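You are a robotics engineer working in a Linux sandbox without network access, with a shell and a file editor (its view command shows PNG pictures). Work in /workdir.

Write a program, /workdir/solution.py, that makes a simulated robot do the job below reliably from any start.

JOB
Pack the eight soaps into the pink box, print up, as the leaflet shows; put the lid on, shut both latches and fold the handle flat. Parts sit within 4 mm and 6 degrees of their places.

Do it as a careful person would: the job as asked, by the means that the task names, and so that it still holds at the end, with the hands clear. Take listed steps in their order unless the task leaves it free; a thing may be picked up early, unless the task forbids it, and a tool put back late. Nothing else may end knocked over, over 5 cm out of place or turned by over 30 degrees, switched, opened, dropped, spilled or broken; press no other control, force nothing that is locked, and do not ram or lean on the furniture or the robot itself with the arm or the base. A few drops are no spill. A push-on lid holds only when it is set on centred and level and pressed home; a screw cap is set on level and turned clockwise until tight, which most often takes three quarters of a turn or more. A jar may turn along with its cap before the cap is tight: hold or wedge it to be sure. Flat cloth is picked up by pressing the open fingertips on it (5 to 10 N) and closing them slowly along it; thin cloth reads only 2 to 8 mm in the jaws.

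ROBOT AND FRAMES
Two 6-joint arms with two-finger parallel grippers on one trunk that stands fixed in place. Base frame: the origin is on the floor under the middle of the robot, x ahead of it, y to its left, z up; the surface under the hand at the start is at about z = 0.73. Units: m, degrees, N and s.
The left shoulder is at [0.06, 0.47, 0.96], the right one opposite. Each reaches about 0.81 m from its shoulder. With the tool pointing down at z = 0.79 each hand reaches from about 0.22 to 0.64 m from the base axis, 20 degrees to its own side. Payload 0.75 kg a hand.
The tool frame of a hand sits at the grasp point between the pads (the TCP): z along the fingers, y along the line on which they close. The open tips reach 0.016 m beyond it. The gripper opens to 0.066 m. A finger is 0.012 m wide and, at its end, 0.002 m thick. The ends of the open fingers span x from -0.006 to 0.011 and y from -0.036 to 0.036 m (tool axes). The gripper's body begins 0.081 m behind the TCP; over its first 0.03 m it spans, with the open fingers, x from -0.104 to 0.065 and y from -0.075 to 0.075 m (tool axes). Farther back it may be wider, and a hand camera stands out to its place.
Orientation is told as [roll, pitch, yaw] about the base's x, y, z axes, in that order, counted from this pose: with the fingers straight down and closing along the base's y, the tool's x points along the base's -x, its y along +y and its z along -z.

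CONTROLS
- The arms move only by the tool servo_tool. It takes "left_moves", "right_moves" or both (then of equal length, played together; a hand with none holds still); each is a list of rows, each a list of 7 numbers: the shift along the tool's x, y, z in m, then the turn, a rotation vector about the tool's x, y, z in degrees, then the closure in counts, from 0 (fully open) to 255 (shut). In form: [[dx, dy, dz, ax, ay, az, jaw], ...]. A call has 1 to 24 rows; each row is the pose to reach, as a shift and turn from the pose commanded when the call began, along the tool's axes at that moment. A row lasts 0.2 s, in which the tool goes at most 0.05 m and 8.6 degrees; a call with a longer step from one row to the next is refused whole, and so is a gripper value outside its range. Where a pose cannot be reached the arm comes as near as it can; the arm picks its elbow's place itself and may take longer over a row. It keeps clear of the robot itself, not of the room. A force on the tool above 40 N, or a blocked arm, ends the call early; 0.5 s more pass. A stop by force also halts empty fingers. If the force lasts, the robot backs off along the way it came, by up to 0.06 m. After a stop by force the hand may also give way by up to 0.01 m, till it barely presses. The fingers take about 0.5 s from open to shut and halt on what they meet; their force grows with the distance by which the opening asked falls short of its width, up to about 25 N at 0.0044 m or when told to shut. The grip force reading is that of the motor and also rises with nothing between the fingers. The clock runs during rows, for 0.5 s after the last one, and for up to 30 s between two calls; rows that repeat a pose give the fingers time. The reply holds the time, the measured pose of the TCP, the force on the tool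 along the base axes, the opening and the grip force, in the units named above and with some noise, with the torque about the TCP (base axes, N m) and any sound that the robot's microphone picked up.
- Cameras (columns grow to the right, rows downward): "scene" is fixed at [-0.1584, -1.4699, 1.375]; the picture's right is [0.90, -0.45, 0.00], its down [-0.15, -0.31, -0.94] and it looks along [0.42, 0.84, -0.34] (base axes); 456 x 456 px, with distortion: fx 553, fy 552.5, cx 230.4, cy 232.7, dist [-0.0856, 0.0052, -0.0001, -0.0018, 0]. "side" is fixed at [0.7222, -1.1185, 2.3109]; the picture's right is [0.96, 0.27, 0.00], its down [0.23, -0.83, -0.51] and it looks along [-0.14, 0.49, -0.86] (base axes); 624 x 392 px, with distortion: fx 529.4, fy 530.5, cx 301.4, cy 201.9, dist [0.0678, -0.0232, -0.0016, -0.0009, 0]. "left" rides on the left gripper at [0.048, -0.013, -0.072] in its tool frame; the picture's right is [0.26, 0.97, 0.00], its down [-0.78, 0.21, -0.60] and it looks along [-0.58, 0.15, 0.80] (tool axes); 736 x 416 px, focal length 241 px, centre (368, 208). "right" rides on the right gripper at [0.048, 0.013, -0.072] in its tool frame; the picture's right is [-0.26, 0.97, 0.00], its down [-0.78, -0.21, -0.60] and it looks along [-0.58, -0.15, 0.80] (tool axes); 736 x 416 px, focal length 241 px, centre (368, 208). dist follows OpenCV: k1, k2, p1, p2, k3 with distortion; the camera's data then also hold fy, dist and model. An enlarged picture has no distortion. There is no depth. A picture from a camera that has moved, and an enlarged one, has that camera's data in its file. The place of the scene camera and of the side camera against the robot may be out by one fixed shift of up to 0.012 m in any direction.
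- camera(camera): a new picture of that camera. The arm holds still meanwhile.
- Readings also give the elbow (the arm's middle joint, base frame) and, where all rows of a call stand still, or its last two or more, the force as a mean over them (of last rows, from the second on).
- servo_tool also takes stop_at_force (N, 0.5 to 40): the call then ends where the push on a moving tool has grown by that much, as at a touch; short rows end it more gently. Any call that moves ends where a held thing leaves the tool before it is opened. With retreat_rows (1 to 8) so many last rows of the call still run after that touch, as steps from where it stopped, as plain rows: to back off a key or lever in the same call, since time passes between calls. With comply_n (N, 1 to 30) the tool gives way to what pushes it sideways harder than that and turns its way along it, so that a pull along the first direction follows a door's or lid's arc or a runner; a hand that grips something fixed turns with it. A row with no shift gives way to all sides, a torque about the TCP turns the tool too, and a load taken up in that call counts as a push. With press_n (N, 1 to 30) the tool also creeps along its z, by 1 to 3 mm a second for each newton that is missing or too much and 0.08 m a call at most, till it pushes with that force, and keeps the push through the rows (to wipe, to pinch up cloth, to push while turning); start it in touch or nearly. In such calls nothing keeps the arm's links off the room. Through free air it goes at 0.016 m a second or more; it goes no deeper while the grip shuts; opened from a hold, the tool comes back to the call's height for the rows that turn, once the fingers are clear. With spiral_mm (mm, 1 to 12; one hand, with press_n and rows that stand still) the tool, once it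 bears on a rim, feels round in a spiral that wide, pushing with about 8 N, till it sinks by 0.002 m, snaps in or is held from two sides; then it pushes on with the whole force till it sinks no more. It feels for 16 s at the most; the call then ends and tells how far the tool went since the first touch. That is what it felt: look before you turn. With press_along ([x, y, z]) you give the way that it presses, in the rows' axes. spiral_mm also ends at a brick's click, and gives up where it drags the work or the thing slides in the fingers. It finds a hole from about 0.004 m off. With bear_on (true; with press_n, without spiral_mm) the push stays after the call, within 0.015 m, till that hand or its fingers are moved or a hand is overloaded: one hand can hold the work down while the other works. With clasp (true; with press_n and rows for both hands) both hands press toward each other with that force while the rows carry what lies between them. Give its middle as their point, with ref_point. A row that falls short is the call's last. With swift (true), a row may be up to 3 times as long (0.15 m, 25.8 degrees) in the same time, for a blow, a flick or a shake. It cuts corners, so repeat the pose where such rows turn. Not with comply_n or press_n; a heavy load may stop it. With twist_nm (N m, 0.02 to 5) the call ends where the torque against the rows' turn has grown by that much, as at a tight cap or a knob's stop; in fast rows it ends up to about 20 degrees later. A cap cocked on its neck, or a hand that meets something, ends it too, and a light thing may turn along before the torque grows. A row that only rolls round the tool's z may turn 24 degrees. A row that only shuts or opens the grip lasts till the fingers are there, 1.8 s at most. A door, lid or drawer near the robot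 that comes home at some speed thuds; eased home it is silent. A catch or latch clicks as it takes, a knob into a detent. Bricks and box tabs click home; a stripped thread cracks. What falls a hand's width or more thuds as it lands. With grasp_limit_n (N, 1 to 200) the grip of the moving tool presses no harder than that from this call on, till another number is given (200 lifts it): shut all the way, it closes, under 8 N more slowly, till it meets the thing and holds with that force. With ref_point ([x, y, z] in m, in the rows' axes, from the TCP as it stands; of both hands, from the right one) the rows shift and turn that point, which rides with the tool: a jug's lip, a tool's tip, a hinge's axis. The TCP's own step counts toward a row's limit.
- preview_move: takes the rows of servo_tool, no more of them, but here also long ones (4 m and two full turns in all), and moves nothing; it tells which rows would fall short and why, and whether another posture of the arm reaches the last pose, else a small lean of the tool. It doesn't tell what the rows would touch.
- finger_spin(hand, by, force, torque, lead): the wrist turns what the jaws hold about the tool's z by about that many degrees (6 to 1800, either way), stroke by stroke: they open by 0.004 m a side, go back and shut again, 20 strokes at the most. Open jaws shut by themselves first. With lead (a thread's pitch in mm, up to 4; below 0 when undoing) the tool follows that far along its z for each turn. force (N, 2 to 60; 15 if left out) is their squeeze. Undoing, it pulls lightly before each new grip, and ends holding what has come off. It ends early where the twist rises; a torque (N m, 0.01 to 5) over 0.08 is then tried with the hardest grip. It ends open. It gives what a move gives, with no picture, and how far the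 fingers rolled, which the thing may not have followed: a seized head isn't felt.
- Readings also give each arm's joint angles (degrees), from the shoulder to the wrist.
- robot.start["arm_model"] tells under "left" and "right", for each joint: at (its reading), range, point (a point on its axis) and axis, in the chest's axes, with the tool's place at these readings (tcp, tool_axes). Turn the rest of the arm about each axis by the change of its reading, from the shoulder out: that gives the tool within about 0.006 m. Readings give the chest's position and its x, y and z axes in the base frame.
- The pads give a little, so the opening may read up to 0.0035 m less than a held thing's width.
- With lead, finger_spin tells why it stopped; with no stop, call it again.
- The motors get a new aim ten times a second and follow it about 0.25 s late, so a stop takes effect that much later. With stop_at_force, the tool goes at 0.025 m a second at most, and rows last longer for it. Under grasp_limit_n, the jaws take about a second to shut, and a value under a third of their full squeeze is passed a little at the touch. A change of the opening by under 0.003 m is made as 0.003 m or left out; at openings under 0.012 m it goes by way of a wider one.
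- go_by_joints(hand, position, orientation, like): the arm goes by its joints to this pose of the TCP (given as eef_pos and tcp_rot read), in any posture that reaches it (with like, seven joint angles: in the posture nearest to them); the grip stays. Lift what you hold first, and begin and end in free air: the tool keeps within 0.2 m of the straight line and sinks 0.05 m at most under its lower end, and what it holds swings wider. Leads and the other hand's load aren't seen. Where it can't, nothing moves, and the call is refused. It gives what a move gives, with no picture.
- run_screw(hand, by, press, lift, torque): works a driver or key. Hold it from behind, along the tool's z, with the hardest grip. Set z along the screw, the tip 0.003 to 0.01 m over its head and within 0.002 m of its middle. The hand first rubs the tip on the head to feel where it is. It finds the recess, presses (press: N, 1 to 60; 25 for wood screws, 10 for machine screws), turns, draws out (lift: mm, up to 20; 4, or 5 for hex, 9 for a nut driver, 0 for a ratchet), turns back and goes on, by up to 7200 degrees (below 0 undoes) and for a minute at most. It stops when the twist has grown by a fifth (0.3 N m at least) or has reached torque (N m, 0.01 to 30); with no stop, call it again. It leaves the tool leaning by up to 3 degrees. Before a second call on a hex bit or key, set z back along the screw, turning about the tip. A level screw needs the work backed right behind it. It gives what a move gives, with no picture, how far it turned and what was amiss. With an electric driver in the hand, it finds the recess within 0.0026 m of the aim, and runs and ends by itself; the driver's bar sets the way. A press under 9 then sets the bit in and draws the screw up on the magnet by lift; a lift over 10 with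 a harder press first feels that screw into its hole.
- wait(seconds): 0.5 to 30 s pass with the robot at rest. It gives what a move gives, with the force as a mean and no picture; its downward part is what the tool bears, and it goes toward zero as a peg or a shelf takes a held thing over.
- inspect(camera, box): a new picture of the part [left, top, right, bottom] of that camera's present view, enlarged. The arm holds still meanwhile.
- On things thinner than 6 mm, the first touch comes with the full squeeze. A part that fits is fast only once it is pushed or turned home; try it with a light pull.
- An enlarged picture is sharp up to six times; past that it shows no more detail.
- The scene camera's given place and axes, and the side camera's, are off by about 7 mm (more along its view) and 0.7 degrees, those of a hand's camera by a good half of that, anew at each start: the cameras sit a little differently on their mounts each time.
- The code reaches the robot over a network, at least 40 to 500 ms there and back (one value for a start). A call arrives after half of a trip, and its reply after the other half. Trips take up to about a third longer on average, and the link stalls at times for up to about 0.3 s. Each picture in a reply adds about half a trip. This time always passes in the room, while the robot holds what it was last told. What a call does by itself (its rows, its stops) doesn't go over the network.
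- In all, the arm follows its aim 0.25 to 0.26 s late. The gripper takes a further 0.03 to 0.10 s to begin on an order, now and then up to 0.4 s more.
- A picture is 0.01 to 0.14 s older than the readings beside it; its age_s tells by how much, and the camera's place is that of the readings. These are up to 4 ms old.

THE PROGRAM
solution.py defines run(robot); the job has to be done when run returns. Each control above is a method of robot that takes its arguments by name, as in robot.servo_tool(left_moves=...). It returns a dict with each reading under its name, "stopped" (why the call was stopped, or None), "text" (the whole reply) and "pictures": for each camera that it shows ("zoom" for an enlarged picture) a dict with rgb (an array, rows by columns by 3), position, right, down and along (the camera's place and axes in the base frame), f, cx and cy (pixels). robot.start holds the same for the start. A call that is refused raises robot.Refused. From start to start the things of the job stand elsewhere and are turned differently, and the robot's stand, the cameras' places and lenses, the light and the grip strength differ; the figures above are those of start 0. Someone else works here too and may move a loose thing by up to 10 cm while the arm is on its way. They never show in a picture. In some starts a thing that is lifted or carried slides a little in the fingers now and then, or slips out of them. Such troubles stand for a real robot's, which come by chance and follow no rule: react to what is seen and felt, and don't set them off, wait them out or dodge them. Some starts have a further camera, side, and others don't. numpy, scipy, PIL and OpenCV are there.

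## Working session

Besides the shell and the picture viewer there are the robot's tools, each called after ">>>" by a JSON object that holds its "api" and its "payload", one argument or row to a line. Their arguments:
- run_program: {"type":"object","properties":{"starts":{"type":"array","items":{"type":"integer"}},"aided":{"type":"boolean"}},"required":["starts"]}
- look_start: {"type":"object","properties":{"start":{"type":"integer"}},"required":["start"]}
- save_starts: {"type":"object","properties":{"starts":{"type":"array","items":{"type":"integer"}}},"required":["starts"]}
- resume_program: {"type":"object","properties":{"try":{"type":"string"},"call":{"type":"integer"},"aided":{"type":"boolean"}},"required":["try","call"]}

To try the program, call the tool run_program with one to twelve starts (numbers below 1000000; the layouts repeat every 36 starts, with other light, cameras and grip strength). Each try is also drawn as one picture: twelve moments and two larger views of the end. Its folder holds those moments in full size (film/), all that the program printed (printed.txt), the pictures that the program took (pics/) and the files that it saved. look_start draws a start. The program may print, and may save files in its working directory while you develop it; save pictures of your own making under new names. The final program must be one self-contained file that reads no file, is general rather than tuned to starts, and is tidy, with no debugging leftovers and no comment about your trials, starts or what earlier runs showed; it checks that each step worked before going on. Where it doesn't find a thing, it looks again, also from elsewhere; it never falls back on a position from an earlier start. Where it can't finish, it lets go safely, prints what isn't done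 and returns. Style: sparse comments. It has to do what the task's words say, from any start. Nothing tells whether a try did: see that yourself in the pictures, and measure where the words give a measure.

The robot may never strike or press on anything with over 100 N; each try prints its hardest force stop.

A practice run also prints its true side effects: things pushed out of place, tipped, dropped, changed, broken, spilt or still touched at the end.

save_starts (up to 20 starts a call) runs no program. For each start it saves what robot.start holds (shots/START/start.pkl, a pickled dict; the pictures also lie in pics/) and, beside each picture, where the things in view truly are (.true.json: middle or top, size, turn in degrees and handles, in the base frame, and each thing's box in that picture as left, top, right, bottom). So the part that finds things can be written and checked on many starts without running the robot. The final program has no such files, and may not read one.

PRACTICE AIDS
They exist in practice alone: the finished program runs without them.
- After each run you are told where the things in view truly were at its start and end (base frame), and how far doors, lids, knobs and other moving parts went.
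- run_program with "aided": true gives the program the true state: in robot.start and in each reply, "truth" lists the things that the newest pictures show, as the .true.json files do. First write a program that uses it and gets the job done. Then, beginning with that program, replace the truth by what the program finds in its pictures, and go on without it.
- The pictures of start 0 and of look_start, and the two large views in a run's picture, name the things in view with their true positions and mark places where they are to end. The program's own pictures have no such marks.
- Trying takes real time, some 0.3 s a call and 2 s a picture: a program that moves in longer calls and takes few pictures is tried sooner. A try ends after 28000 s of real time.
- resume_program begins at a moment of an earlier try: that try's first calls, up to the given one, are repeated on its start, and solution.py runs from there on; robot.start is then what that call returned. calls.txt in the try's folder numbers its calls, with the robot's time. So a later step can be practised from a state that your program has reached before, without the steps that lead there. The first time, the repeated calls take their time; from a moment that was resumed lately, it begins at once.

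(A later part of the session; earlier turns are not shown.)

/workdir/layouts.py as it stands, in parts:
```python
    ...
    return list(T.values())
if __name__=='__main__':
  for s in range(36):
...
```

View /workdir/pics/lay.png

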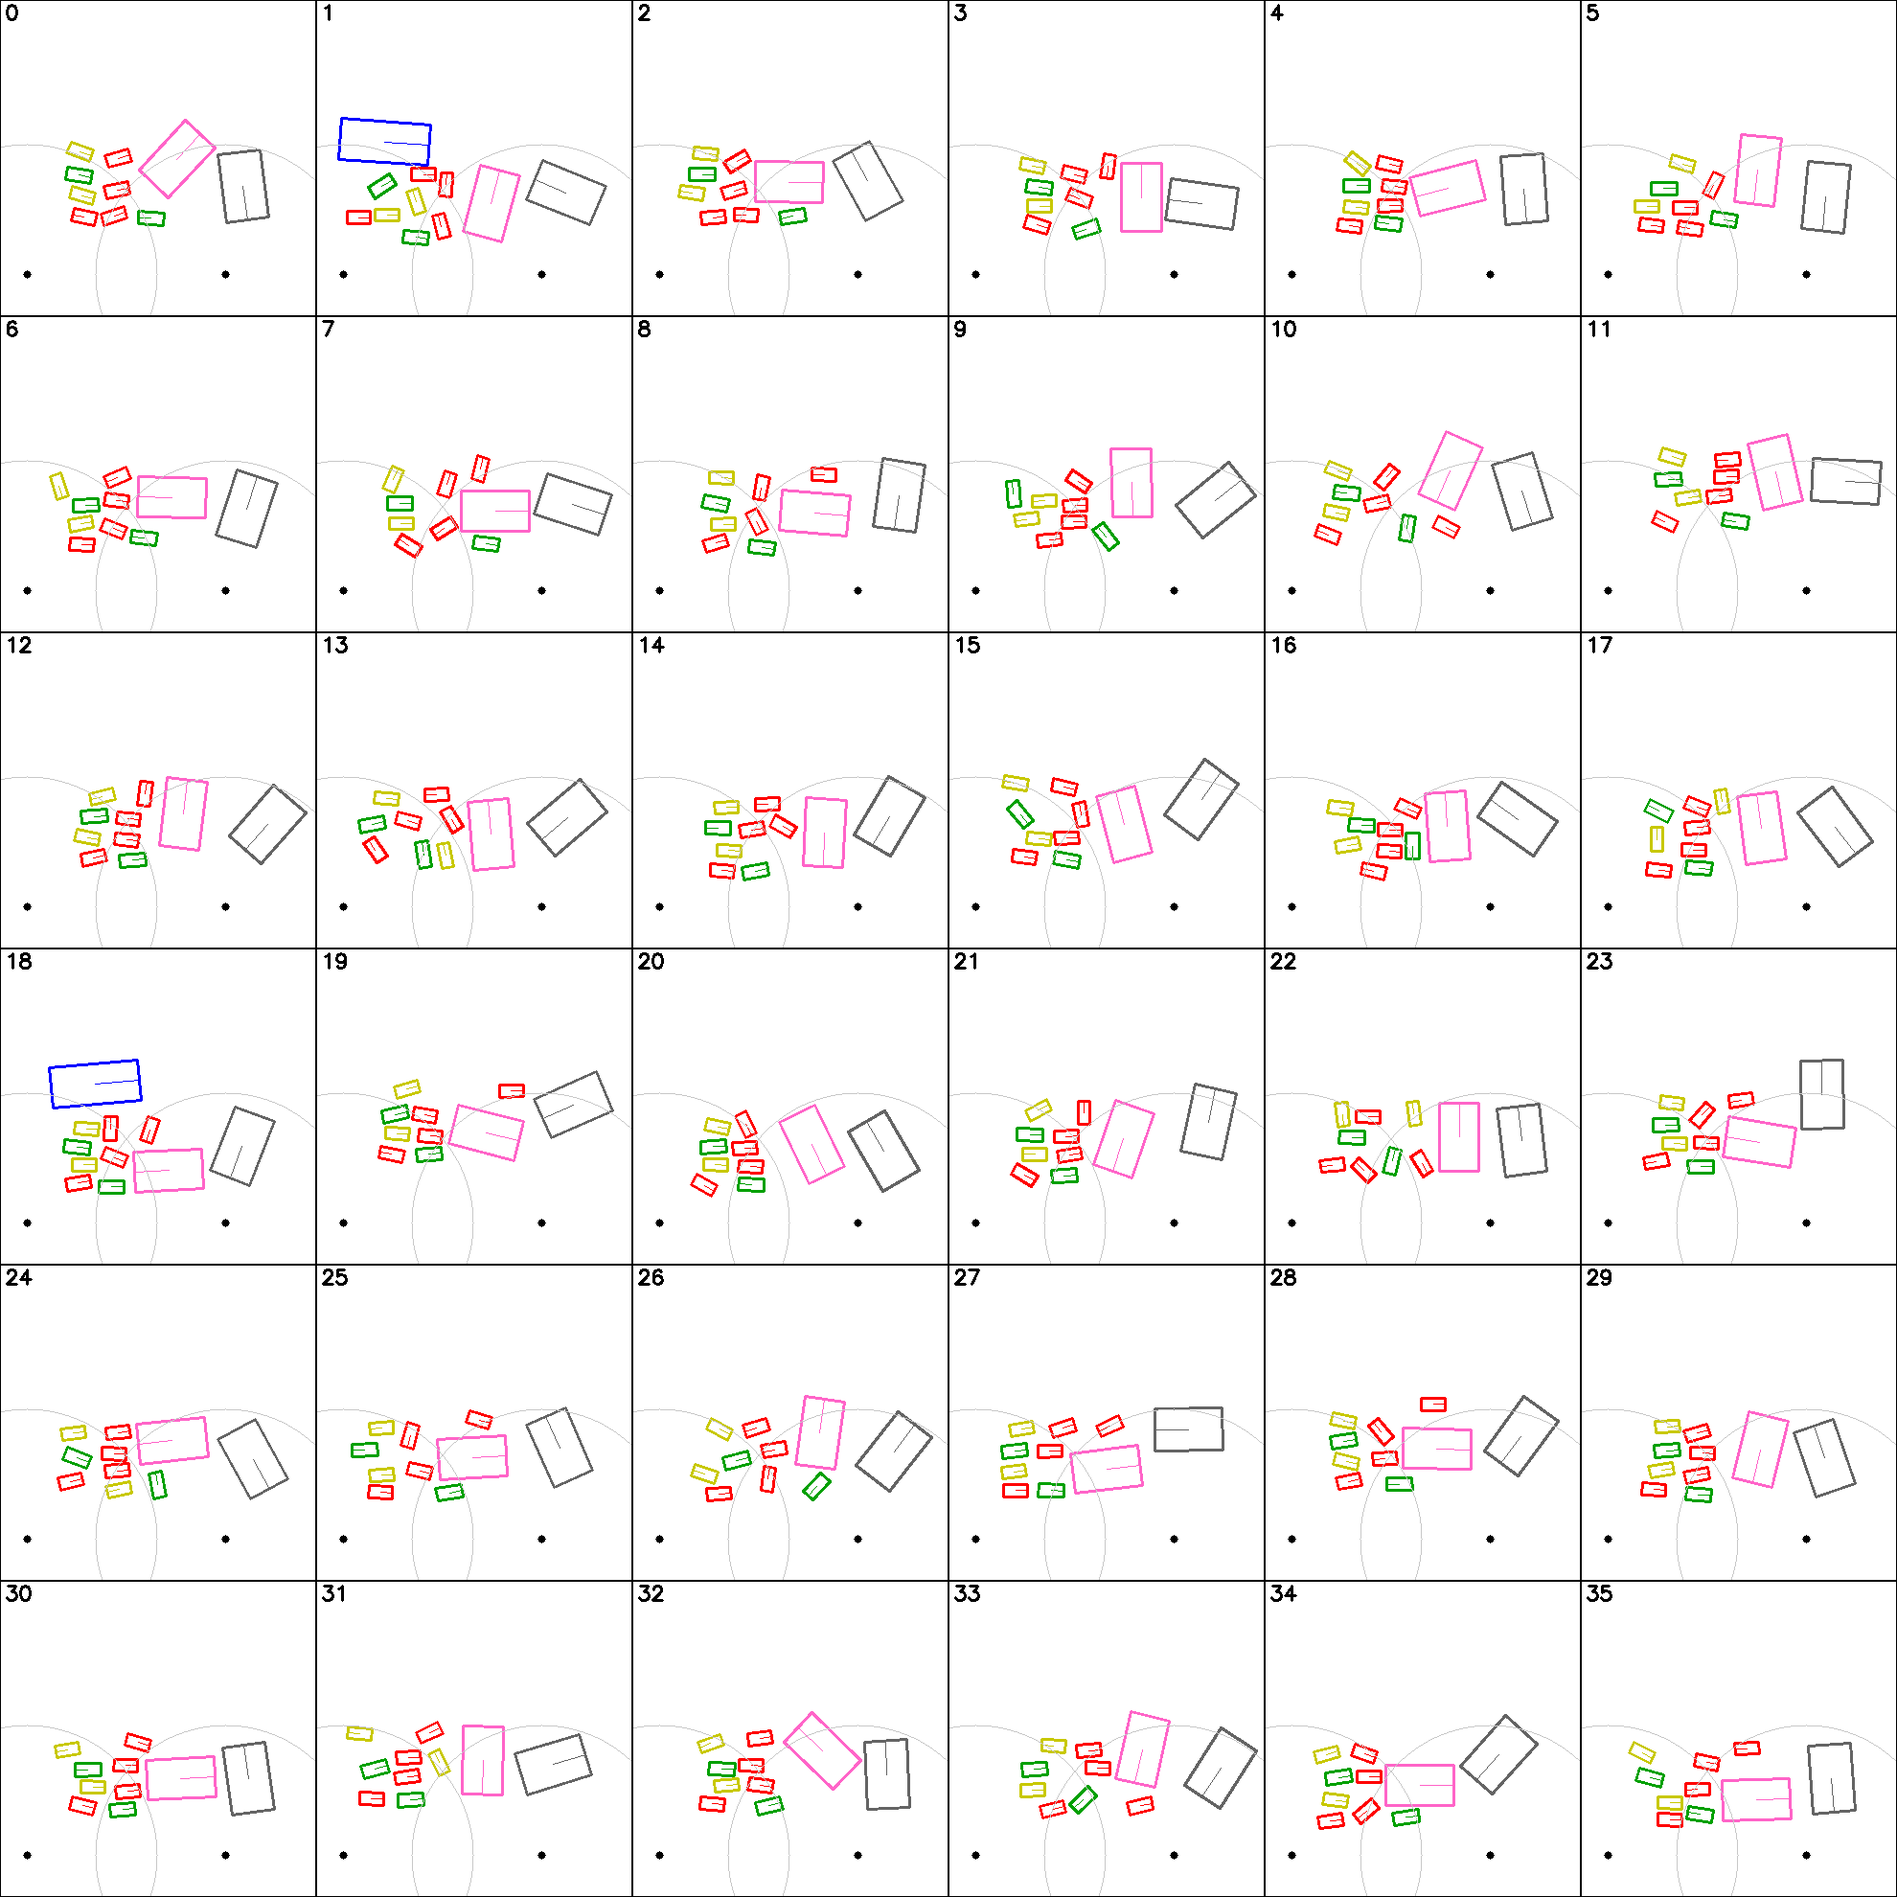

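```bash
cd /workdir; cat > solution.py <<'E'
import numpy as np
from scipy.spatial.transform import Rotation as Ro
R0=np.diag([-1.,1,-1])
def run(robot):
    s=robot.start
    print(s['truth'])
    r=robot.inspect(camera='left',box=[215,240,455,416])
    print(r['text']); print({k:v for k,v in r.items() if k not in('pictures','text')}); print({k:v for k,v in r['pictures']['zoom'].items() if k!='rgb'}, r['pictures']['zoom']['rgb'].shape)
    robot.inspect(camera='scene',box=[220,120,340,240])
    robot.inspect(camera='scene',box=[215,240,375,400])
    robot.inspect(camera='side',box=[290,150,400,260])
    robot.inspect(camera='side',box=[215,240,335,350])
    r=robot.preview_move(left_moves=[[-0.1,0,0,0,0,0,0]]); print(r)
    r=robot.preview_move(left_moves=[[-0.6,0,0,0,0,0,0]]); print(r)
    r=robot.servo_tool(left_moves=[[-0.04*i,0,0.01*i,0,0,0,0] for i in range(1,5)],right_moves=[[-0.04*i,-0.01*i,0.0*i,0,0,0,0] for i in range(1,5)])
    print(r['text'],list(r['pictures']))
    r=robot.camera(camera='left')
    print(r['text'],list(r['pictures']))
    r=robot.inspect(camera='left',box=[150,100,550,416])
    r=robot.camera(camera='right')
    r=robot.wait(seconds=0.5)
    print(r['text'],list(r['pictures']))
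E
```

```text
(no output)
```

>>> {"api": "run_program", "payload": {
  "starts": [0],
  "aided": true
}}

```text
start 0: the program ran to its end; ended at 7 s after 12 calls; force stops 0; side effects: none; picture: runs/004_start0/film.png
truly, at the start (base frame, m): storage box middle [0.607, -0.239, 0.805], turned -43.0 degrees; soap pack middle [0.333, 0.2, 0.747], turned 78.0 degrees; soap pack middle [0.338, 0.059, 0.747], turned -73.0 degrees; soap pack middle [0.643, 0.22, 0.745], turned -110.0 degrees; soap pack middle [0.327, -0.117, 0.752], turned 87.0 degrees; soap pack middle [0.531, 0.225, 0.752], turned -99.0 degrees; soap pack middle [0.461, 0.044, 0.747], turned -79.0 degrees; soap pack middle [0.612, 0.039, 0.747], turned -75.0 degrees; soap pack middle [0.435, 0.21, 0.745], turned -105.0 degrees; soap box lid middle [0.479, -0.554, 0.741], turned -173.0 degrees; pink box left latch middle [0.494, -0.132, 0.841], turned to 168.0 degrees (shut 0.0, open 168.0)
truly, at the end (base frame, m): storage box middle [0.607, -0.239, 0.805], turned -43.0 degrees; soap pack middle [0.333, 0.2, 0.747], turned 78.0 degrees; soap pack middle [0.338, 0.059, 0.747], turned -73.0 degrees; soap pack middle [0.643, 0.22, 0.745], turned -110.0 degrees; soap pack middle [0.327, -0.117, 0.752], turned 87.0 degrees; soap pack middle [0.531, 0.225, 0.752], turned -99.0 degrees; soap pack middle [0.461, 0.044, 0.747], turned -79.0 degrees; soap pack middle [0.612, 0.039, 0.747], turned -75.0 degrees; soap pack middle [0.435, 0.21, 0.745], turned -105.0 degrees; soap box lid middle [0.479, -0.554, 0.741], turned -173.0 degrees; pink box left latch middle [0.494, -0.132, 0.841], turned to 168.0 degrees (shut 0.0, open 168.0); leaflet middle [0.831, 0.178,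 0.863], turned -87.0 degrees; pink box right latch middle [0.721, -0.346, 0.841], turned to 168.0 degrees (shut 0.0, open 168.0)
truly, parts that move: pink box left latch turns from 0 (shut) to 168 (open) degrees: 168 at the start, 168 to 168 on the way, 168 at the end; pink box right latch turns from 0 (shut) to 168 (open) degrees: 168 at the start, 168 to 168 on the way, 168 at the end
044, 0.747], 'size': [0.113, 0.058, 0.035], 'yaw': -79.0, 'tilt': 0, 'foot_top_z': [0.73, 0.765]}, {'name': 'soap pack', 'centre': [0.612, 0.039, 0.747], 'size': [0.113, 0.058, 0.035], 'yaw': -75.0, 'tilt': 0, 'foot_top_z': [0.73, 0.765]}, {'name': 'soap pack', 'centre': [0.435, 0.21, 0.745], 'size': [0.113, 0.056, 0.03], 'yaw': -105.0, 'tilt': 0, 'foot_top_z': [0.73, 0.76]}, {'name': 'soap box lid', 'centre': [0.479, -0.554, 0.741], 'size': [0.322, 0.2, 0.021], 'yaw': -173.0, 'tilt': 0, 'foot_top_z': [0.73, 0.751]}, {'name': 'pink box left latch', 'centre': [0.494, -0.132, 0.841], 'handles': [[0.497, -0.135, 0.831]], 'moves': 'turns', 'axis': [-0.69, -0.73, 0.0], 'pivot': [0.492, -0.131, 0.856], 'now': 168.0, 'shut_open': [0.0, 168.0]}], 'pictures': {}}
time_s: 4.2
left_eef_pos: [0.485, 0.118, 1.0065]
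left_tcp_rot: [0.3, 0.4, 0.0]
left_contact_force: [-2.1, 2.5, 0.3]
left_ft_torque: [-0.06, -0.1, 0.06]
left_finger_gap: 0.066
left_grip_force: 0.0
left_joint angles: [39.6, 53.7, 0.0, 13.5, 0.0, 113.3, 39.6]
left_elbow: [0.273, 0.293, 1.09]
left hand out of reach, approached as far as the arm can: row 4 (row 4: the arm is stretched; short by 0.008 m and 0.0 degrees)
right_eef_pos: [0.4567, -0.2322, 1.1382]
right_tcp_rot: [-0.1, 0.5, -0.1]
right_contact_force: [-5.9, -2.6, -4.1]
right_ft_torque: [0.0, -0.06, -0.02]
right_finger_gap: 0.066
right_grip_force: 0.1
right_joint angles: [30.9, 30.8, 0.0, 29.0, 0.2, 120.7, 31.1]
right_elbow: [0.2361, -0.365, 1.1872]
left joints allow a turn about the tool's z of: [210.0, -130.0]
right joints allow a turn about the tool's z of: [140.0, -200.0]
chest position: [-0.0002, 0.0, 0.96]
chest axes: [[1.0, 0.0, 0.0], [0.0, 1.0, 0.0], [0.0, 0.0, 1.0]] []
taken ['left']
time_s: 6.5
left_eef_pos: [0.4852, 0.118, 1.0069]
left_tcp_rot: [0.2, 0.3, 0.0]
left_contact_force: [-1.1, 0.7, 0.4]
left_mean force: [-1.25, 0.83, 0.03]
left_ft_torque: [-0.04, -0.1, 0.04]
left_finger_gap: 0.066
left_grip_force: 0.0
left_joint angles: [39.6, 53.7, 0.0, 13.2, 0.1, 113.4, 39.6]
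left_elbow: [0.274, 0.2931, 1.0892]
right_eef_pos: [0.4571, -0.2321, 1.1383]
right_tcp_rot: [0.0, 0.4, -0.1]
right_contact_force: [-5.0, -2.3, -4.9]
right_mean force: [-5.06, -2.89, -3.55]
right_ft_torque: [0.03, -0.07, -0.03]
right_finger_gap: 0.066
right_grip_force: 0.0
right_joint angles: [30.8, 30.9, 0.0, 28.7, 0.2, 120.8, 31.1]
right_elbow: [0.2361, -0.365, 1.1872]
chest position: [-0.0002, 0.0, 0.96]
chest axes: [[1.0, 0.0, 0.0], [0.0, 1.0, 0.0], [0.0, 0.0, 1.0]] []
```

```bash
cd /workdir; ls -R runs/004_start0; cat runs/004_start0/calls.txt; cut -c1-700 runs/004_start0/printed.txt | head -40
```

```text
runs/004_start0:
calls.txt
film
film.png
pics
printed.txt
solution.py

runs/004_start0/film:
00_0s.png
01_0s.png
02_0s.png
03_5s.png
04_5s.png
05_5s.png
06_5s.png
07_5s.png
08_5s.png
09_7s.png
10_7s.png
11_7s.png

runs/004_start0/pics:
000_left.json
000_left.png
000_right.json
000_right.png
000_scene.json
000_scene.png
000_side.json
000_side.png
001_zoom.json
001_zoom.png
002_zoom.json
002_zoom.png
003_zoom.json
003_zoom.png
004_zoom.json
004_zoom.png
005_zoom.json
005_zoom.png
009_left.json
009_left.png
010_zoom.json
010_zoom.png
011_right.json
011_right.png
1 0.2 s inspect
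2 0.5 s inspect
3 0.9 s inspect
4 1.3 s inspect
5 1.6 s inspect
6 2.0 s preview_move
7 2.3 s preview_move
8 4.2 s servo_tool
9 4.4 s camera
10 4.8 s inspect
11 5.2 s camera
12 6.5 s wait
[{'name': 'storage box', 'centre': [0.607, -0.239, 0.805], 'size': [0.322, 0.19, 0.15], 'yaw': -43.0, 'tilt': 0, 'foot_top_z': [0.73, 0.88]}, {'name': 'soap pack', 'centre': [0.333, 0.2, 0.747], 'size': [0.113, 0.058, 0.035], 'yaw': 78.0, 'tilt': 0, 'foot_top_z': [0.73, 0.765]}, {'name': 'soap pack', 'centre': [0.338, 0.059, 0.747], 'size': [0.113, 0.058, 0.035], 'yaw': -73.0, 'tilt': 0, 'foot_top_z': [0.73, 0.765]}, {'name': 'soap pack', 'centre': [0.643, 0.22, 0.745], 'size': [0.113, 0.056, 0.03], 'yaw': -110.0, 'tilt': 0, 'foot_top_z': [0.73, 0.76]}, {'name': 'soap pack', 'centre': [0.327, -0.117, 0.752], 'size': [0.121, 0.06, 0.044], 'yaw': 87.0, 'tilt': 0, 'foot_top_z': [0.73, 0.774]}, 
2.36 times; it has an f, cx and cy of its own
{'stopped': None, '2.36 times; it has an f, cx and cy of its own': '', 'truth': [{'name': 'storage box', 'centre': [0.607, -0.239, 0.805], 'size': [0.322, 0.19, 0.15], 'yaw': -43.0, 'tilt': 0, 'foot_top_z': [0.73, 0.88]}, {'name': 'soap pack', 'centre': [0.333, 0.2, 0.747], 'size': [0.113, 0.058, 0.035], 'yaw': 78.0, 'tilt': 0, 'foot_top_z': [0.73, 0.765]}, {'name': 'soap pack', 'centre': [0.338, 0.059, 0.747], 'size': [0.113, 0.058, 0.035], 'yaw': -73.0, 'tilt': 0, 'foot_top_z': [0.73, 0.765]}, {'name': 'soap pack', 'centre': [0.643, 0.22, 0.745], 'size': [0.113, 0.056, 0.03], 'yaw': -110.0, 'tilt': 0, 'foot_top_z': [0.73, 0.76]}, {'name': 'soap pack', 'centre': [0.327, -0.117, 0.752], 'siz
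{'position': array([0.2866, 0.1054, 1.1149]), 'right': array([-0.2548,  0.9669,  0.0132]), 'down': array([0.78  , 0.1974, 0.5938]), 'along': array([ 0.5716,  0.1616, -0.8045]), 'f': 570.3, 'cx': 446.0, 'cy': -75.6, 'age_s': 0.046} (416, 736, 3)
{'stopped': None, 'text': 'every row is in reach', 'every row is in reach': '', 'truth': [{'name': 'storage box', 'centre': [0.607, -0.239, 0.805], 'size': [0.322, 0.19, 0.15], 'yaw': -43.0, 'tilt': 0, 'foot_top_z': [0.73, 0.88]}, {'name': 'soap pack', 'centre': [0.333, 0.2, 0.747], 'size': [0.113, 0.058, 0.035], 'yaw': 78.0, 'tilt': 0, 'foot_top_z': [0.73, 0.765]}, {'name': 'soap pack', 'centre': [0.338, 0.059, 0.747], 'size': [0.113, 0.058, 0.035], 'yaw': -73.0, 'tilt': 0, 'foot_top_z': [0.73, 0.765]}, {'name': 'soap pack', 'centre': [0.643, 0.22, 0.745], 'size': [0.113, 0.056, 0.03], 'yaw': -110.0, 'tilt': 0, 'foot_top_z': [0.73, 0.76]}, {'name': 'soap pack', 'centre': [0.327, -0.117, 0.7
{'stopped': None, 'text': 'left hand would fall short: row 1 (row 1: the arm is stretched; short by 0.473 m and 0.0 degrees; no clear posture reaches the last pose from here)', 'left hand would fall short': 'row 1 (row 1: the arm is stretched; short by 0.473 m and 0.0 degrees; no clear posture reaches the last pose from here)', 'truth': [{'name': 'storage box', 'centre': [0.607, -0.239, 0.805], 'size': [0.322, 0.19, 0.15], 'yaw': -43.0, 'tilt': 0, 'foot_top_z': [0.73, 0.88]}, {'name': 'soap pack', 'centre': [0.333, 0.2, 0.747], 'size': [0.113, 0.058, 0.035], 'yaw': 78.0, 'tilt': 0, 'foot_top_z': [0.73, 0.765]}, {'name': 'soap pack', 'centre': [0.338, 0.059, 0.747], 'size': [0.113, 0.058, 0.0
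time_s: 4.2
left_eef_pos: [0.485, 0.118, 1.0065]
left_tcp_rot: [0.3, 0.4, 0.0]
left_contact_force: [-2.1, 2.5, 0.3]
left_ft_torque: [-0.06, -0.1, 0.06]
left_finger_gap: 0.066
left_grip_force: 0.0
left_joint angles: [39.6, 53.7, 0.0, 13.5, 0.0, 113.3, 39.6]
left_elbow: [0.273, 0.293, 1.09]
left hand out of reach, approached as far as the arm can: row 4 (row 4: the arm is stretched; short by 0.008 m and 0.0 degrees)
right_eef_pos: [0.4567, -0.2322, 1.1382]
right_tcp_rot: [-0.1, 0.5, -0.1]
right_contact_force: [-5.9, -2.6, -4.1]
right_ft_torque: [0.0, -0.06, -0.02]
right_finger_gap: 0.066
right_grip_force: 0.1
right_joint angles: [30.9, 30.8, 0.0, 29.0, 0.2, 120.7, 31.1]
right_elbow: [0.2361, -0.365, 1.1872]
left joints allow a turn about the tool's z of: [210.0, -130.0]
right joints allow a turn about the tool's z of: [140.0, -200.0]
chest position: [-0.0002, 0.0, 0.96]
chest axes: [[1.0, 0.0, 0.0], [0.0, 1.0, 0.0], [0.0, 0.0, 1.0]] []
taken ['left']
time_s: 6.5
left_eef_pos: [0.4852, 0.118, 1.0069]
left_tcp_rot: [0.2, 0.3, 0.0]
left_contact_force: [-1.1, 0.7, 0.4]
left_mean force: [-1.25, 0.83, 0.03]
left_ft_torque: [-0.04, -0.1, 0.04]
left_finger_gap: 0.066
left_grip_force: 0.0
left_joint angles: [39.6, 53.7, 0.0, 13.2, 0.1, 113.4, 39.6]
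left_elbow: [0.274, 0.2931, 1.0892]
right_eef_pos: [0.4571, -0.2321, 1.1383]
```

View /workdir/runs/004_start0/pics/010_zoom.png

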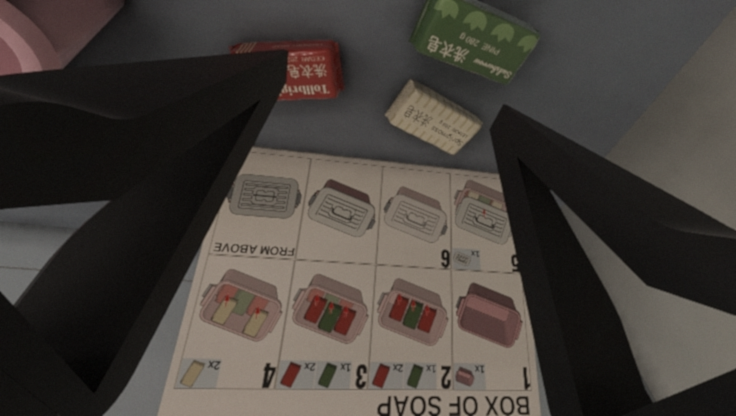

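View /workdir/runs/004_start0/pics/002_zoom.png

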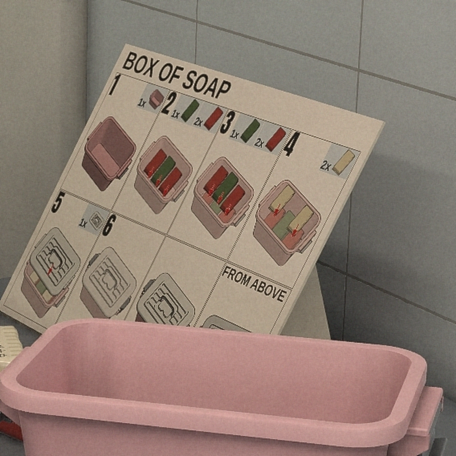

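View /workdir/runs/004_start0/pics/004_zoom.png

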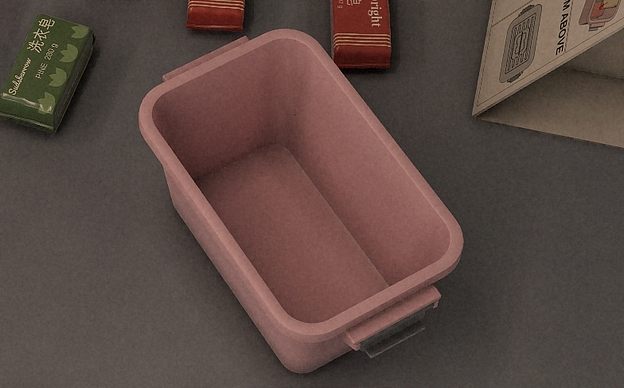

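View /workdir/runs/004_start0/pics/003_zoom.png

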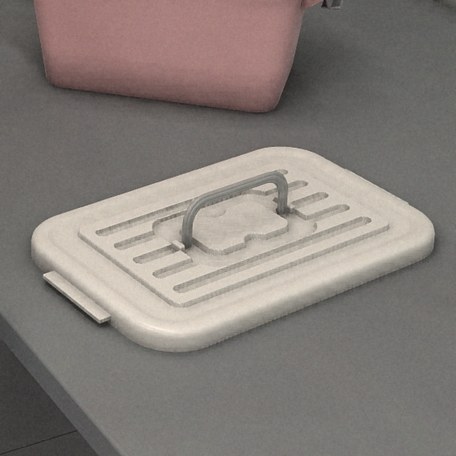

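View /workdir/runs/004_start0/film.png

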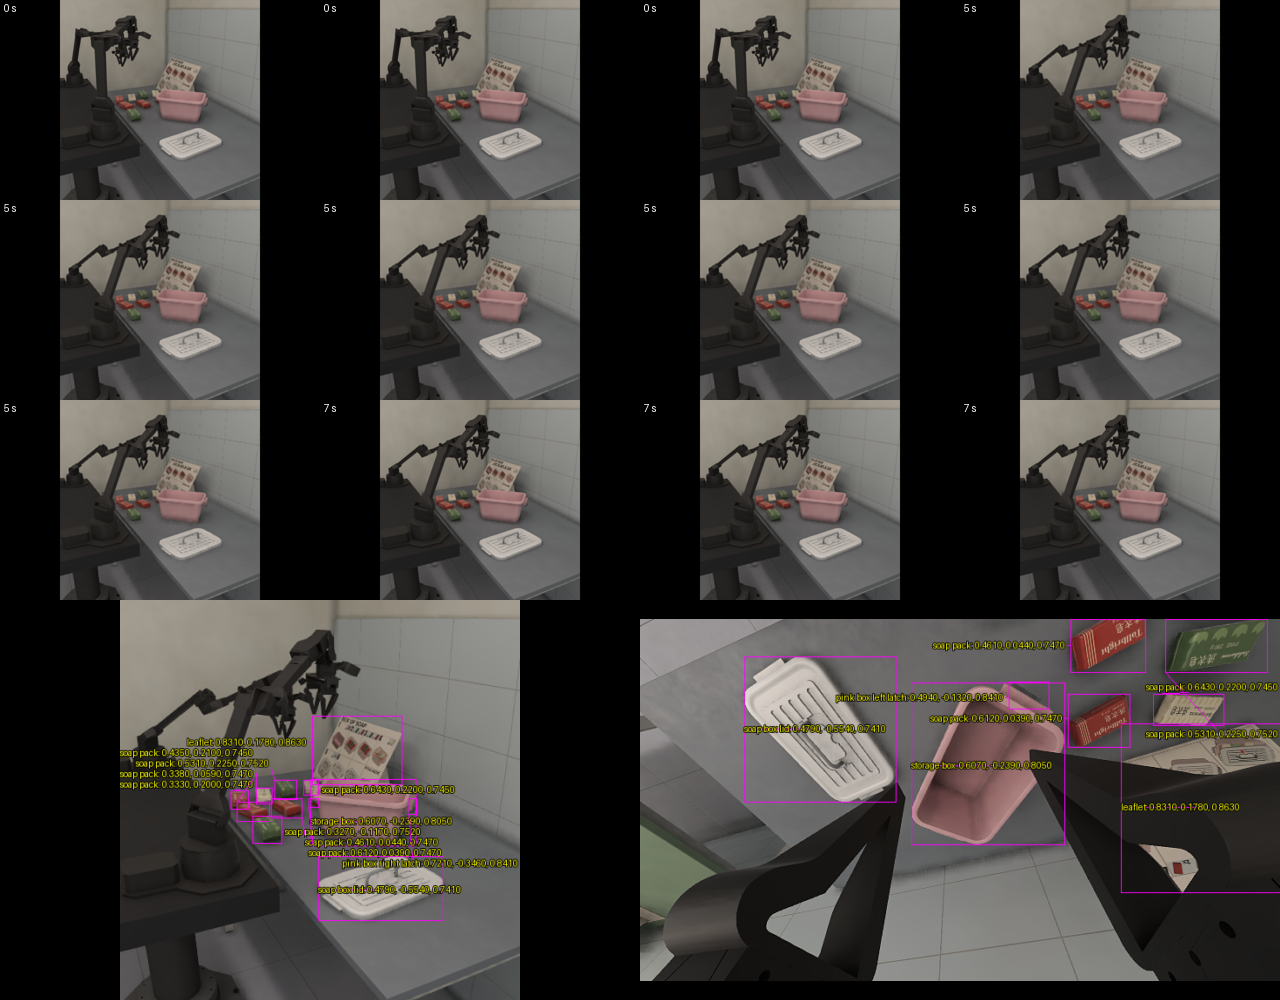

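```bash
mkdir -p /workdir/dev; cd /workdir; cat > dev/base0.py <<'E'
import numpy as np, pickle
from scipy.spatial.transform import Rotation as Ro
R0=np.diag([-1.,1,-1])
def rpy(r,p,y): return Ro.from_euler('xyz',[r,p,y],degrees=True).as_matrix()@R0
def rv(v): return Ro.from_rotvec(v,degrees=True).as_matrix()
LOG=[]
class Bot:
    def __init__(s,robot):
        s.r=robot; s.last=dict(robot.start); s.jaw={'left':0,'right':0}
    def upd(s,r):
        s.last.update({k:v for k,v in r.items() if k!='pictures'}); return r
    def pose(s,h): return np.array(s.last[h+'_eef_pos']),rpy(*s.last[h+'_tcp_rot'])
    def goto(s,h,p,R=None,jaw=None,step=.04,astep=8,hold=0,**kw):
        p0,Rm=s.pose(h)
        if R is None: R=Rm
        if jaw is not None: s.jaw[h]=jaw
        d=Rm.T@(np.array(p)-p0); w=Ro.from_matrix(Rm.T@R).as_rotvec(degrees=True)
        n=int(max(1,np.ceil(np.linalg.norm(d)/step),np.ceil(np.linalg.norm(w)/astep)))
        m=min(n,24-hold)
        rows=[[*(d*i/n),*(w*i/n),s.jaw[h]] for i in range(1,m+1)]
        rows+=[rows[-1]]*hold
        r=s.upd(s.r.servo_tool(**{h+'_moves':[[float(x) for x in q] for q in rows]},**kw))
        if r['stopped']: print('STOP',r['stopped'])
        for l in r['text'].split('\n'):
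            if 'reach' in l or 'sound' in l or 'hear' in l: print('  !',l)
        if m<n and not r['stopped']: return s.goto(h,p,R,jaw,step,astep,hold,**kw)
        return r
    def show(s,h,tag=''):
        L=s.last; print(tag,h,L[h+'_eef_pos'],L[h+'_tcp_rot'],'F',L[h+'_contact_force'],'gap',L[h+'_finger_gap'],L[h+'_grip_force'],'q',L[h+'_joint angles'])
    def pic(s,cam,box=None,tag=''):
        r=s.r.camera(camera=cam) if box is None else s.r.inspect(camera=cam,box=[int(b) for b in box])
        p=r['pictures'][cam if box is None else 'zoom']
        LOG.append(dict(tag=tag,cam=cam,box=box,pic=p,state={k:v for k,v in s.last.items() if k not in('pictures','arm_model','text')},truth=r.get('truth')))
        return p
    def save(s): pickle.dump(LOG,open('log.pkl','wb'))
def proj(p,X):
    d=np.array(X)-p['position']; z=d@p['along']
    return np.stack([p['cx']+p['f']*(d@p['right'])/z,p['cy']+p['f']*(d@p['down'])/z],-1)
def around(p,X,k):
    u=proj(p,X); H,W=p['rgb'].shape[:2]; w=W/k/2; h=H/k/2
    u=np.clip(u,[w,h],[W-w,H-h])
    return [u[0]-w,u[1]-h,u[0]+w,u[1]+h]
E
cat > dev/e2.py <<'E'
def run(robot):
    b=Bot(robot)
    b.goto('left',[0.55,0.19,1.0],rpy(0,-38,-9)); b.show('left')
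    p=b.pic('left')
    a=np.radians(-87); u=np.array([np.cos(a),np.sin(a),0]); v=np.array([0.45,0.02,0.89])
    c=np.array([0.80,0.178,0.863])
    for j,dv in enumerate((0.045,-0.08)):
        for i in range(4):
            b.pic('left',around(p,c+u*(i-1.5)*0.1+v*dv,3.2),tag=f'leaf{j}{i}')
    b.goto('left',[0.35,0.35,1.05],rpy(0,0,0)); b.show('left')
    b.goto('right',[0.40,-0.08,0.95],rpy(0,0,-30)); b.show('right')
    b.goto('right',[0.40,-0.06,0.87],rpy(0,-25,-35)); b.show('right')
    p=b.pic('right'); b.pic('right',around(p,[0.494,-0.132,0.85],2.5))
    b.goto('right',[0.42,-0.24,0.95],rpy(0,-20,40)); b.show('right')
    b.goto('right',[0.42,-0.23,0.87],rpy(0,-35,50)); b.show('right')
    p=b.pic('right'); b.pic('right',around(p,[0.494,-0.132,0.85],3))
    b.goto('right',[0.42,-0.23,1.0],rpy(0,-20,20)); b.show('right')
    b.goto('right',[0.58,-0.24,1.0],rpy(0,-20,20)); b.show('right')
    p=b.pic('right')
    b.pic('scene',around(robot.start['pictures']['scene'],[0.721,-0.346,0.85],6))
    b.pic('scene',around(robot.start['pictures']['scene'],[0.494,-0.132,0.85],6))
    b.pic('side',around(robot.start['pictures']['side'],[0.721,-0.346,0.85],6))
    b.pic('scene',around(robot.start['pictures']['scene'],[0.54,-0.25,1.07],4))
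    b.save()
E
cat dev/base0.py dev/e2.py > solution.py
```

```text
(no output)
```

>>> {"api": "run_program", "payload": {
  "starts": [0]
}}

```text
start 0: the program ran to its end; ended at 22 s after 26 calls; force stops 0; side effects: none; picture: runs/005_start0/film.png
truly, at the start (base frame, m): storage box middle [0.607, -0.239, 0.805], turned -43.0 degrees; soap pack middle [0.333, 0.2, 0.747], turned 78.0 degrees; soap pack middle [0.338, 0.059, 0.747], turned -73.0 degrees; soap pack middle [0.643, 0.22, 0.745], turned -110.0 degrees; soap pack middle [0.327, -0.117, 0.752], turned 87.0 degrees; soap pack middle [0.531, 0.225, 0.752], turned -99.0 degrees; soap pack middle [0.461, 0.044, 0.747], turned -79.0 degrees; soap pack middle [0.612, 0.039, 0.747], turned -75.0 degrees; soap pack middle [0.435, 0.21, 0.745], turned -105.0 degrees; soap box lid middle [0.479, -0.554, 0.741], turned -173.0 degrees; pink box left latch middle [0.494, -0.132, 0.841], turned to 168.0 degrees (shut 0.0, open 168.0)
truly, at the end (base frame, m): storage box middle [0.607, -0.239, 0.805], turned -43.0 degrees; soap pack middle [0.333, 0.2, 0.747], turned 78.0 degrees; soap pack middle [0.338, 0.059, 0.747], turned -73.0 degrees; soap pack middle [0.643, 0.22, 0.745], turned -110.0 degrees; soap pack middle [0.327, -0.117, 0.752], turned 87.0 degrees; soap pack middle [0.531, 0.225, 0.752], turned -99.0 degrees; soap pack middle [0.461, 0.044, 0.747], turned -79.0 degrees; soap pack middle [0.612, 0.039, 0.747], turned -75.0 degrees; soap pack middle [0.435, 0.21, 0.745], turned -105.0 degrees; soap box lid middle [0.479, -0.554, 0.741], turned -173.0 degrees; pink box right latch middle [0.721, -0.346, 0.841], turned to 168.0 degrees (shut 0.0, open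 168.0); soap lid carry handle middle [0.478, -0.554, 0.773], turned to 90.0 degrees (shut 0.0, open 90.0)
truly, parts that move: pink box left latch turns from 0 (shut) to 168 (open) degrees: 168 at the start, 168 to 168 on the way, 168 at the end; pink box right latch turns from 0 (shut) to 168 (open) degrees: 168 at the start, 168 to 168 on the way, 168 at the end; soap lid carry handle turns from 0 (shut) to 90 (open) degrees: 90 at the start, 90 to 90 on the way, 90 at the end
 left [0.5467, 0.1885, 1.0076] [-1.3, -37.9, -7.9] F [0.5, 0.7, 1.9] gap 0.066 0.0 q [35.4, 19.2, 0.0, 82.1, -21.6, 45.7, 37.5]
 left [0.3582, 0.349, 1.0407] [0.4, -0.4, -0.3] F [3.3, -1.7, 0.5] gap 0.066 0.1 q [22.4, -7.0, 0.0, 101.8, -0.5, 85.2, 22.1]
 right [0.3966, -0.0822, 0.9536] [-0.3, 0.0, -29.3] F [-4.4, -3.2, -0.9] gap 0.066 0.1 q [49.1, 33.6, 0.0, 60.9, 0.0, 85.8, 78.4]
 right [0.4031, -0.0588, 0.8698] [0.0, -24.6, -35.7] F [-3.4, -4.1, 0.3] gap 0.066 0.1 q [59.1, 43.2, 0.0, 63.6, -25.2, 76.8, 101.4]
 right [0.4203, -0.2361, 0.9394] [-0.1, -19.8, 40.0] F [3.7, 1.9, -0.3] gap 0.066 0.2 q [31.7, 5.9, 0.0, 108.8, 3.7, 45.9, -10.4]
 right [0.4214, -0.2289, 0.885] [-0.7, -36.3, 51.2] F [0.8, -0.8, 1.8] gap 0.066 0.1 q [27.8, 8.1, 0.0, 124.3, 44.7, 18.6, -62.4]
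 right [0.4195, -0.2339, 0.9842] [-0.3, -18.3, 19.5] F [-0.3, 0.1, -2.8] gap 0.066 0.0 q [35.8, 4.1, 0.0, 101.6, -6.4, 57.0, 19.0]
 right [0.5774, -0.2395, 1.0112] [0.2, -20.9, 19.9] F [-3.6, -0.9, -1.8] gap 0.066 0.1 q [24.5, 28.5, 0.0, 61.1, -1.5, 69.6, 4.8]
```

```bash
cd /workdir; ls runs/005_start0 runs/005_start0/pics | grep -v json | tr '\n' ' '; cat > dev/mont.py <<'E'
import sys,cv2,numpy as np
def mont(ims,cols,out,scale=1):
    h=max(i.shape[0] for i in ims); w=max(i.shape[1] for i in ims)
    rows=(len(ims)+cols-1)//cols
    M=np.zeros((rows*h,cols*w,3),np.uint8)
    for k,i in enumerate(ims): M[k//cols*h:k//cols*h+i.shape[0],k%cols*w:k%cols*w+i.shape[1]]=i
    if scale!=1: M=cv2.resize(M,None,fx=scale,fy=scale,interpolation=cv2.INTER_AREA if scale<1 else cv2.INTER_CUBIC)
    cv2.imwrite(out,M)
def gam(i,g=0.7): return (255*(i/255.)**g).astype(np.uint8)
if __name__=='__main__':
    cols=int(sys.argv[1]); sc=float(sys.argv[2])
    ims=[]
    for f in sys.argv[3:]:
        i=gam(cv2.imread(f)); cv2.putText(i,f.split('/')[-1][:-4],(3,14),0,.5,(0,255,255),1); ims.append(i)
    mont(ims,cols,'/workdir/pics/m.png',sc)
E
python3 - <<'E'
import pickle,sys,cv2
sys.path.insert(0,'dev'); from mont import *
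L=pickle.load(open('runs/005_start0/log.pkl','rb'))
ims=[gam(l['pic']['rgb'][::-1,::-1,::-1].copy()) for l in L if l['tag'].startswith('leaf')]
mont(ims[1:5],2,'pics/m.png')
mont(ims[5:]+ims[:1],2,'pics/m2.png')
E
```

```text
runs/005_start0: calls.txt film film.png log.pkl pics printed.txt solution.py  runs/005_start0/pics: 000_left.png 000_right.png 000_scene.png 000_side.png 002_left.png 003_zoom.png 004_zoom.png 005_zoom.png 006_zoom.png 007_zoom.png 008_zoom.png 009_zoom.png 010_zoom.png 016_right.png 017_zoom.png 020_right.png 022_zoom.png 025_right.png 026_zoom.png 027_zoom.png 029_zoom.png 030_zoom.png 
```

View /workdir/pics/m.png

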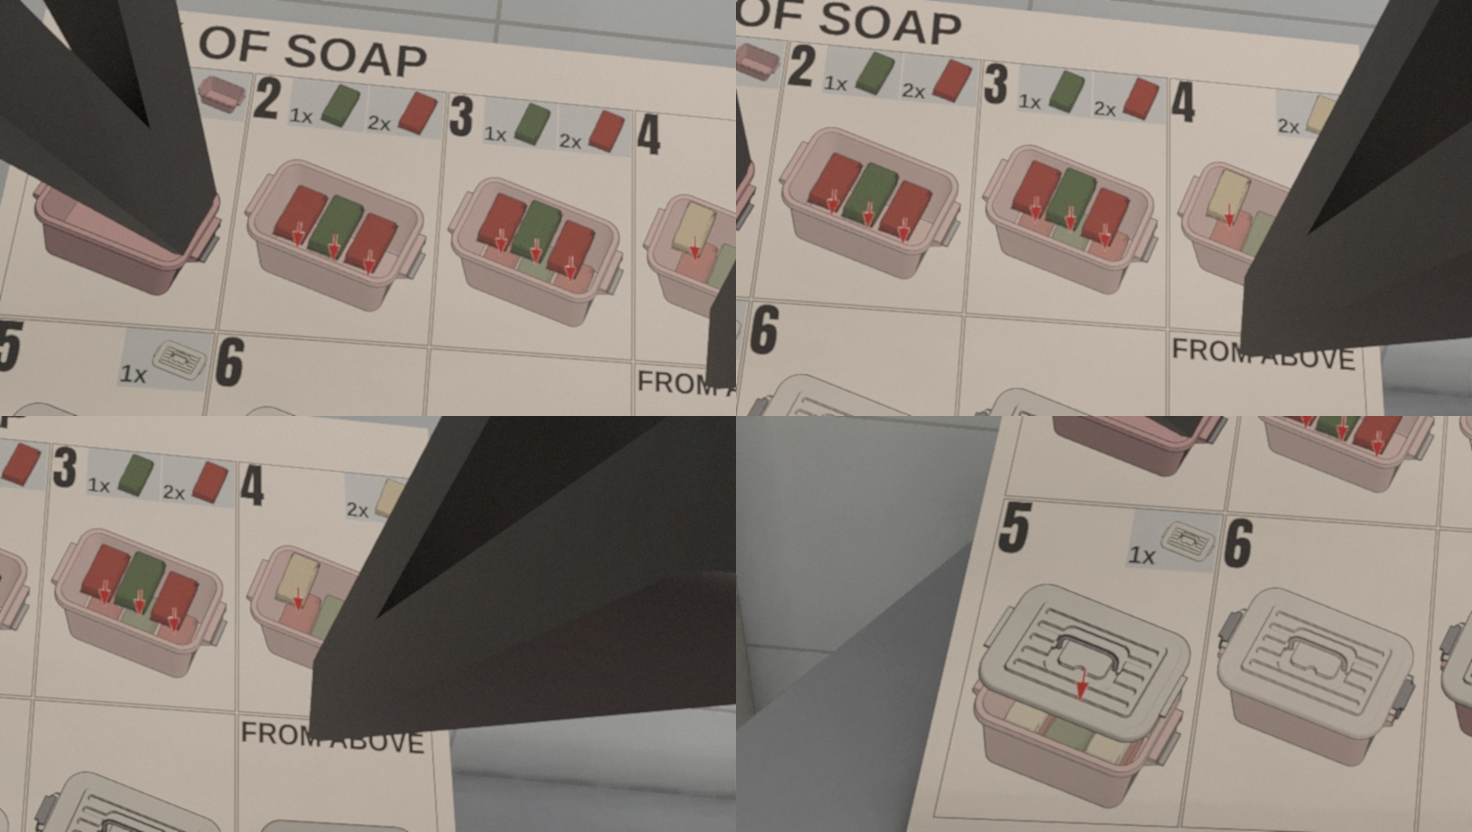

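View /workdir/pics/m2.png

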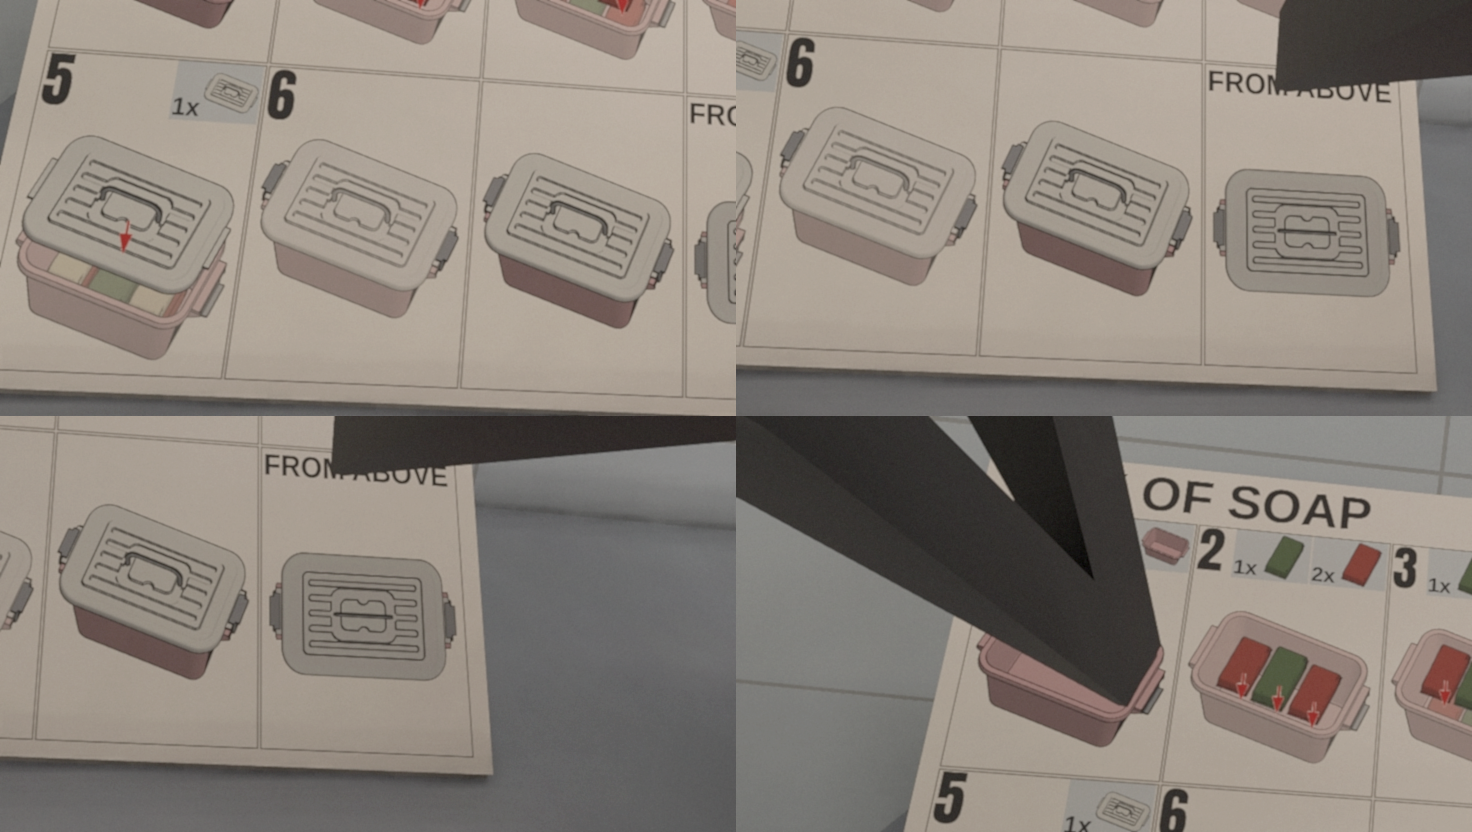

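```bash
cd /workdir; P=runs/005_start0/pics; python3 dev/mont.py 2 1 $P/016_right.png $P/017_zoom.png $P/020_right.png $P/022_zoom.png $P/025_right.png $P/029_zoom.png; cp pics/m.png pics/m2.png;  python3 dev/mont.py 3 1 $P/026_zoom.png $P/027_zoom.png $P/030_zoom.png
```

```text
(no output)
```

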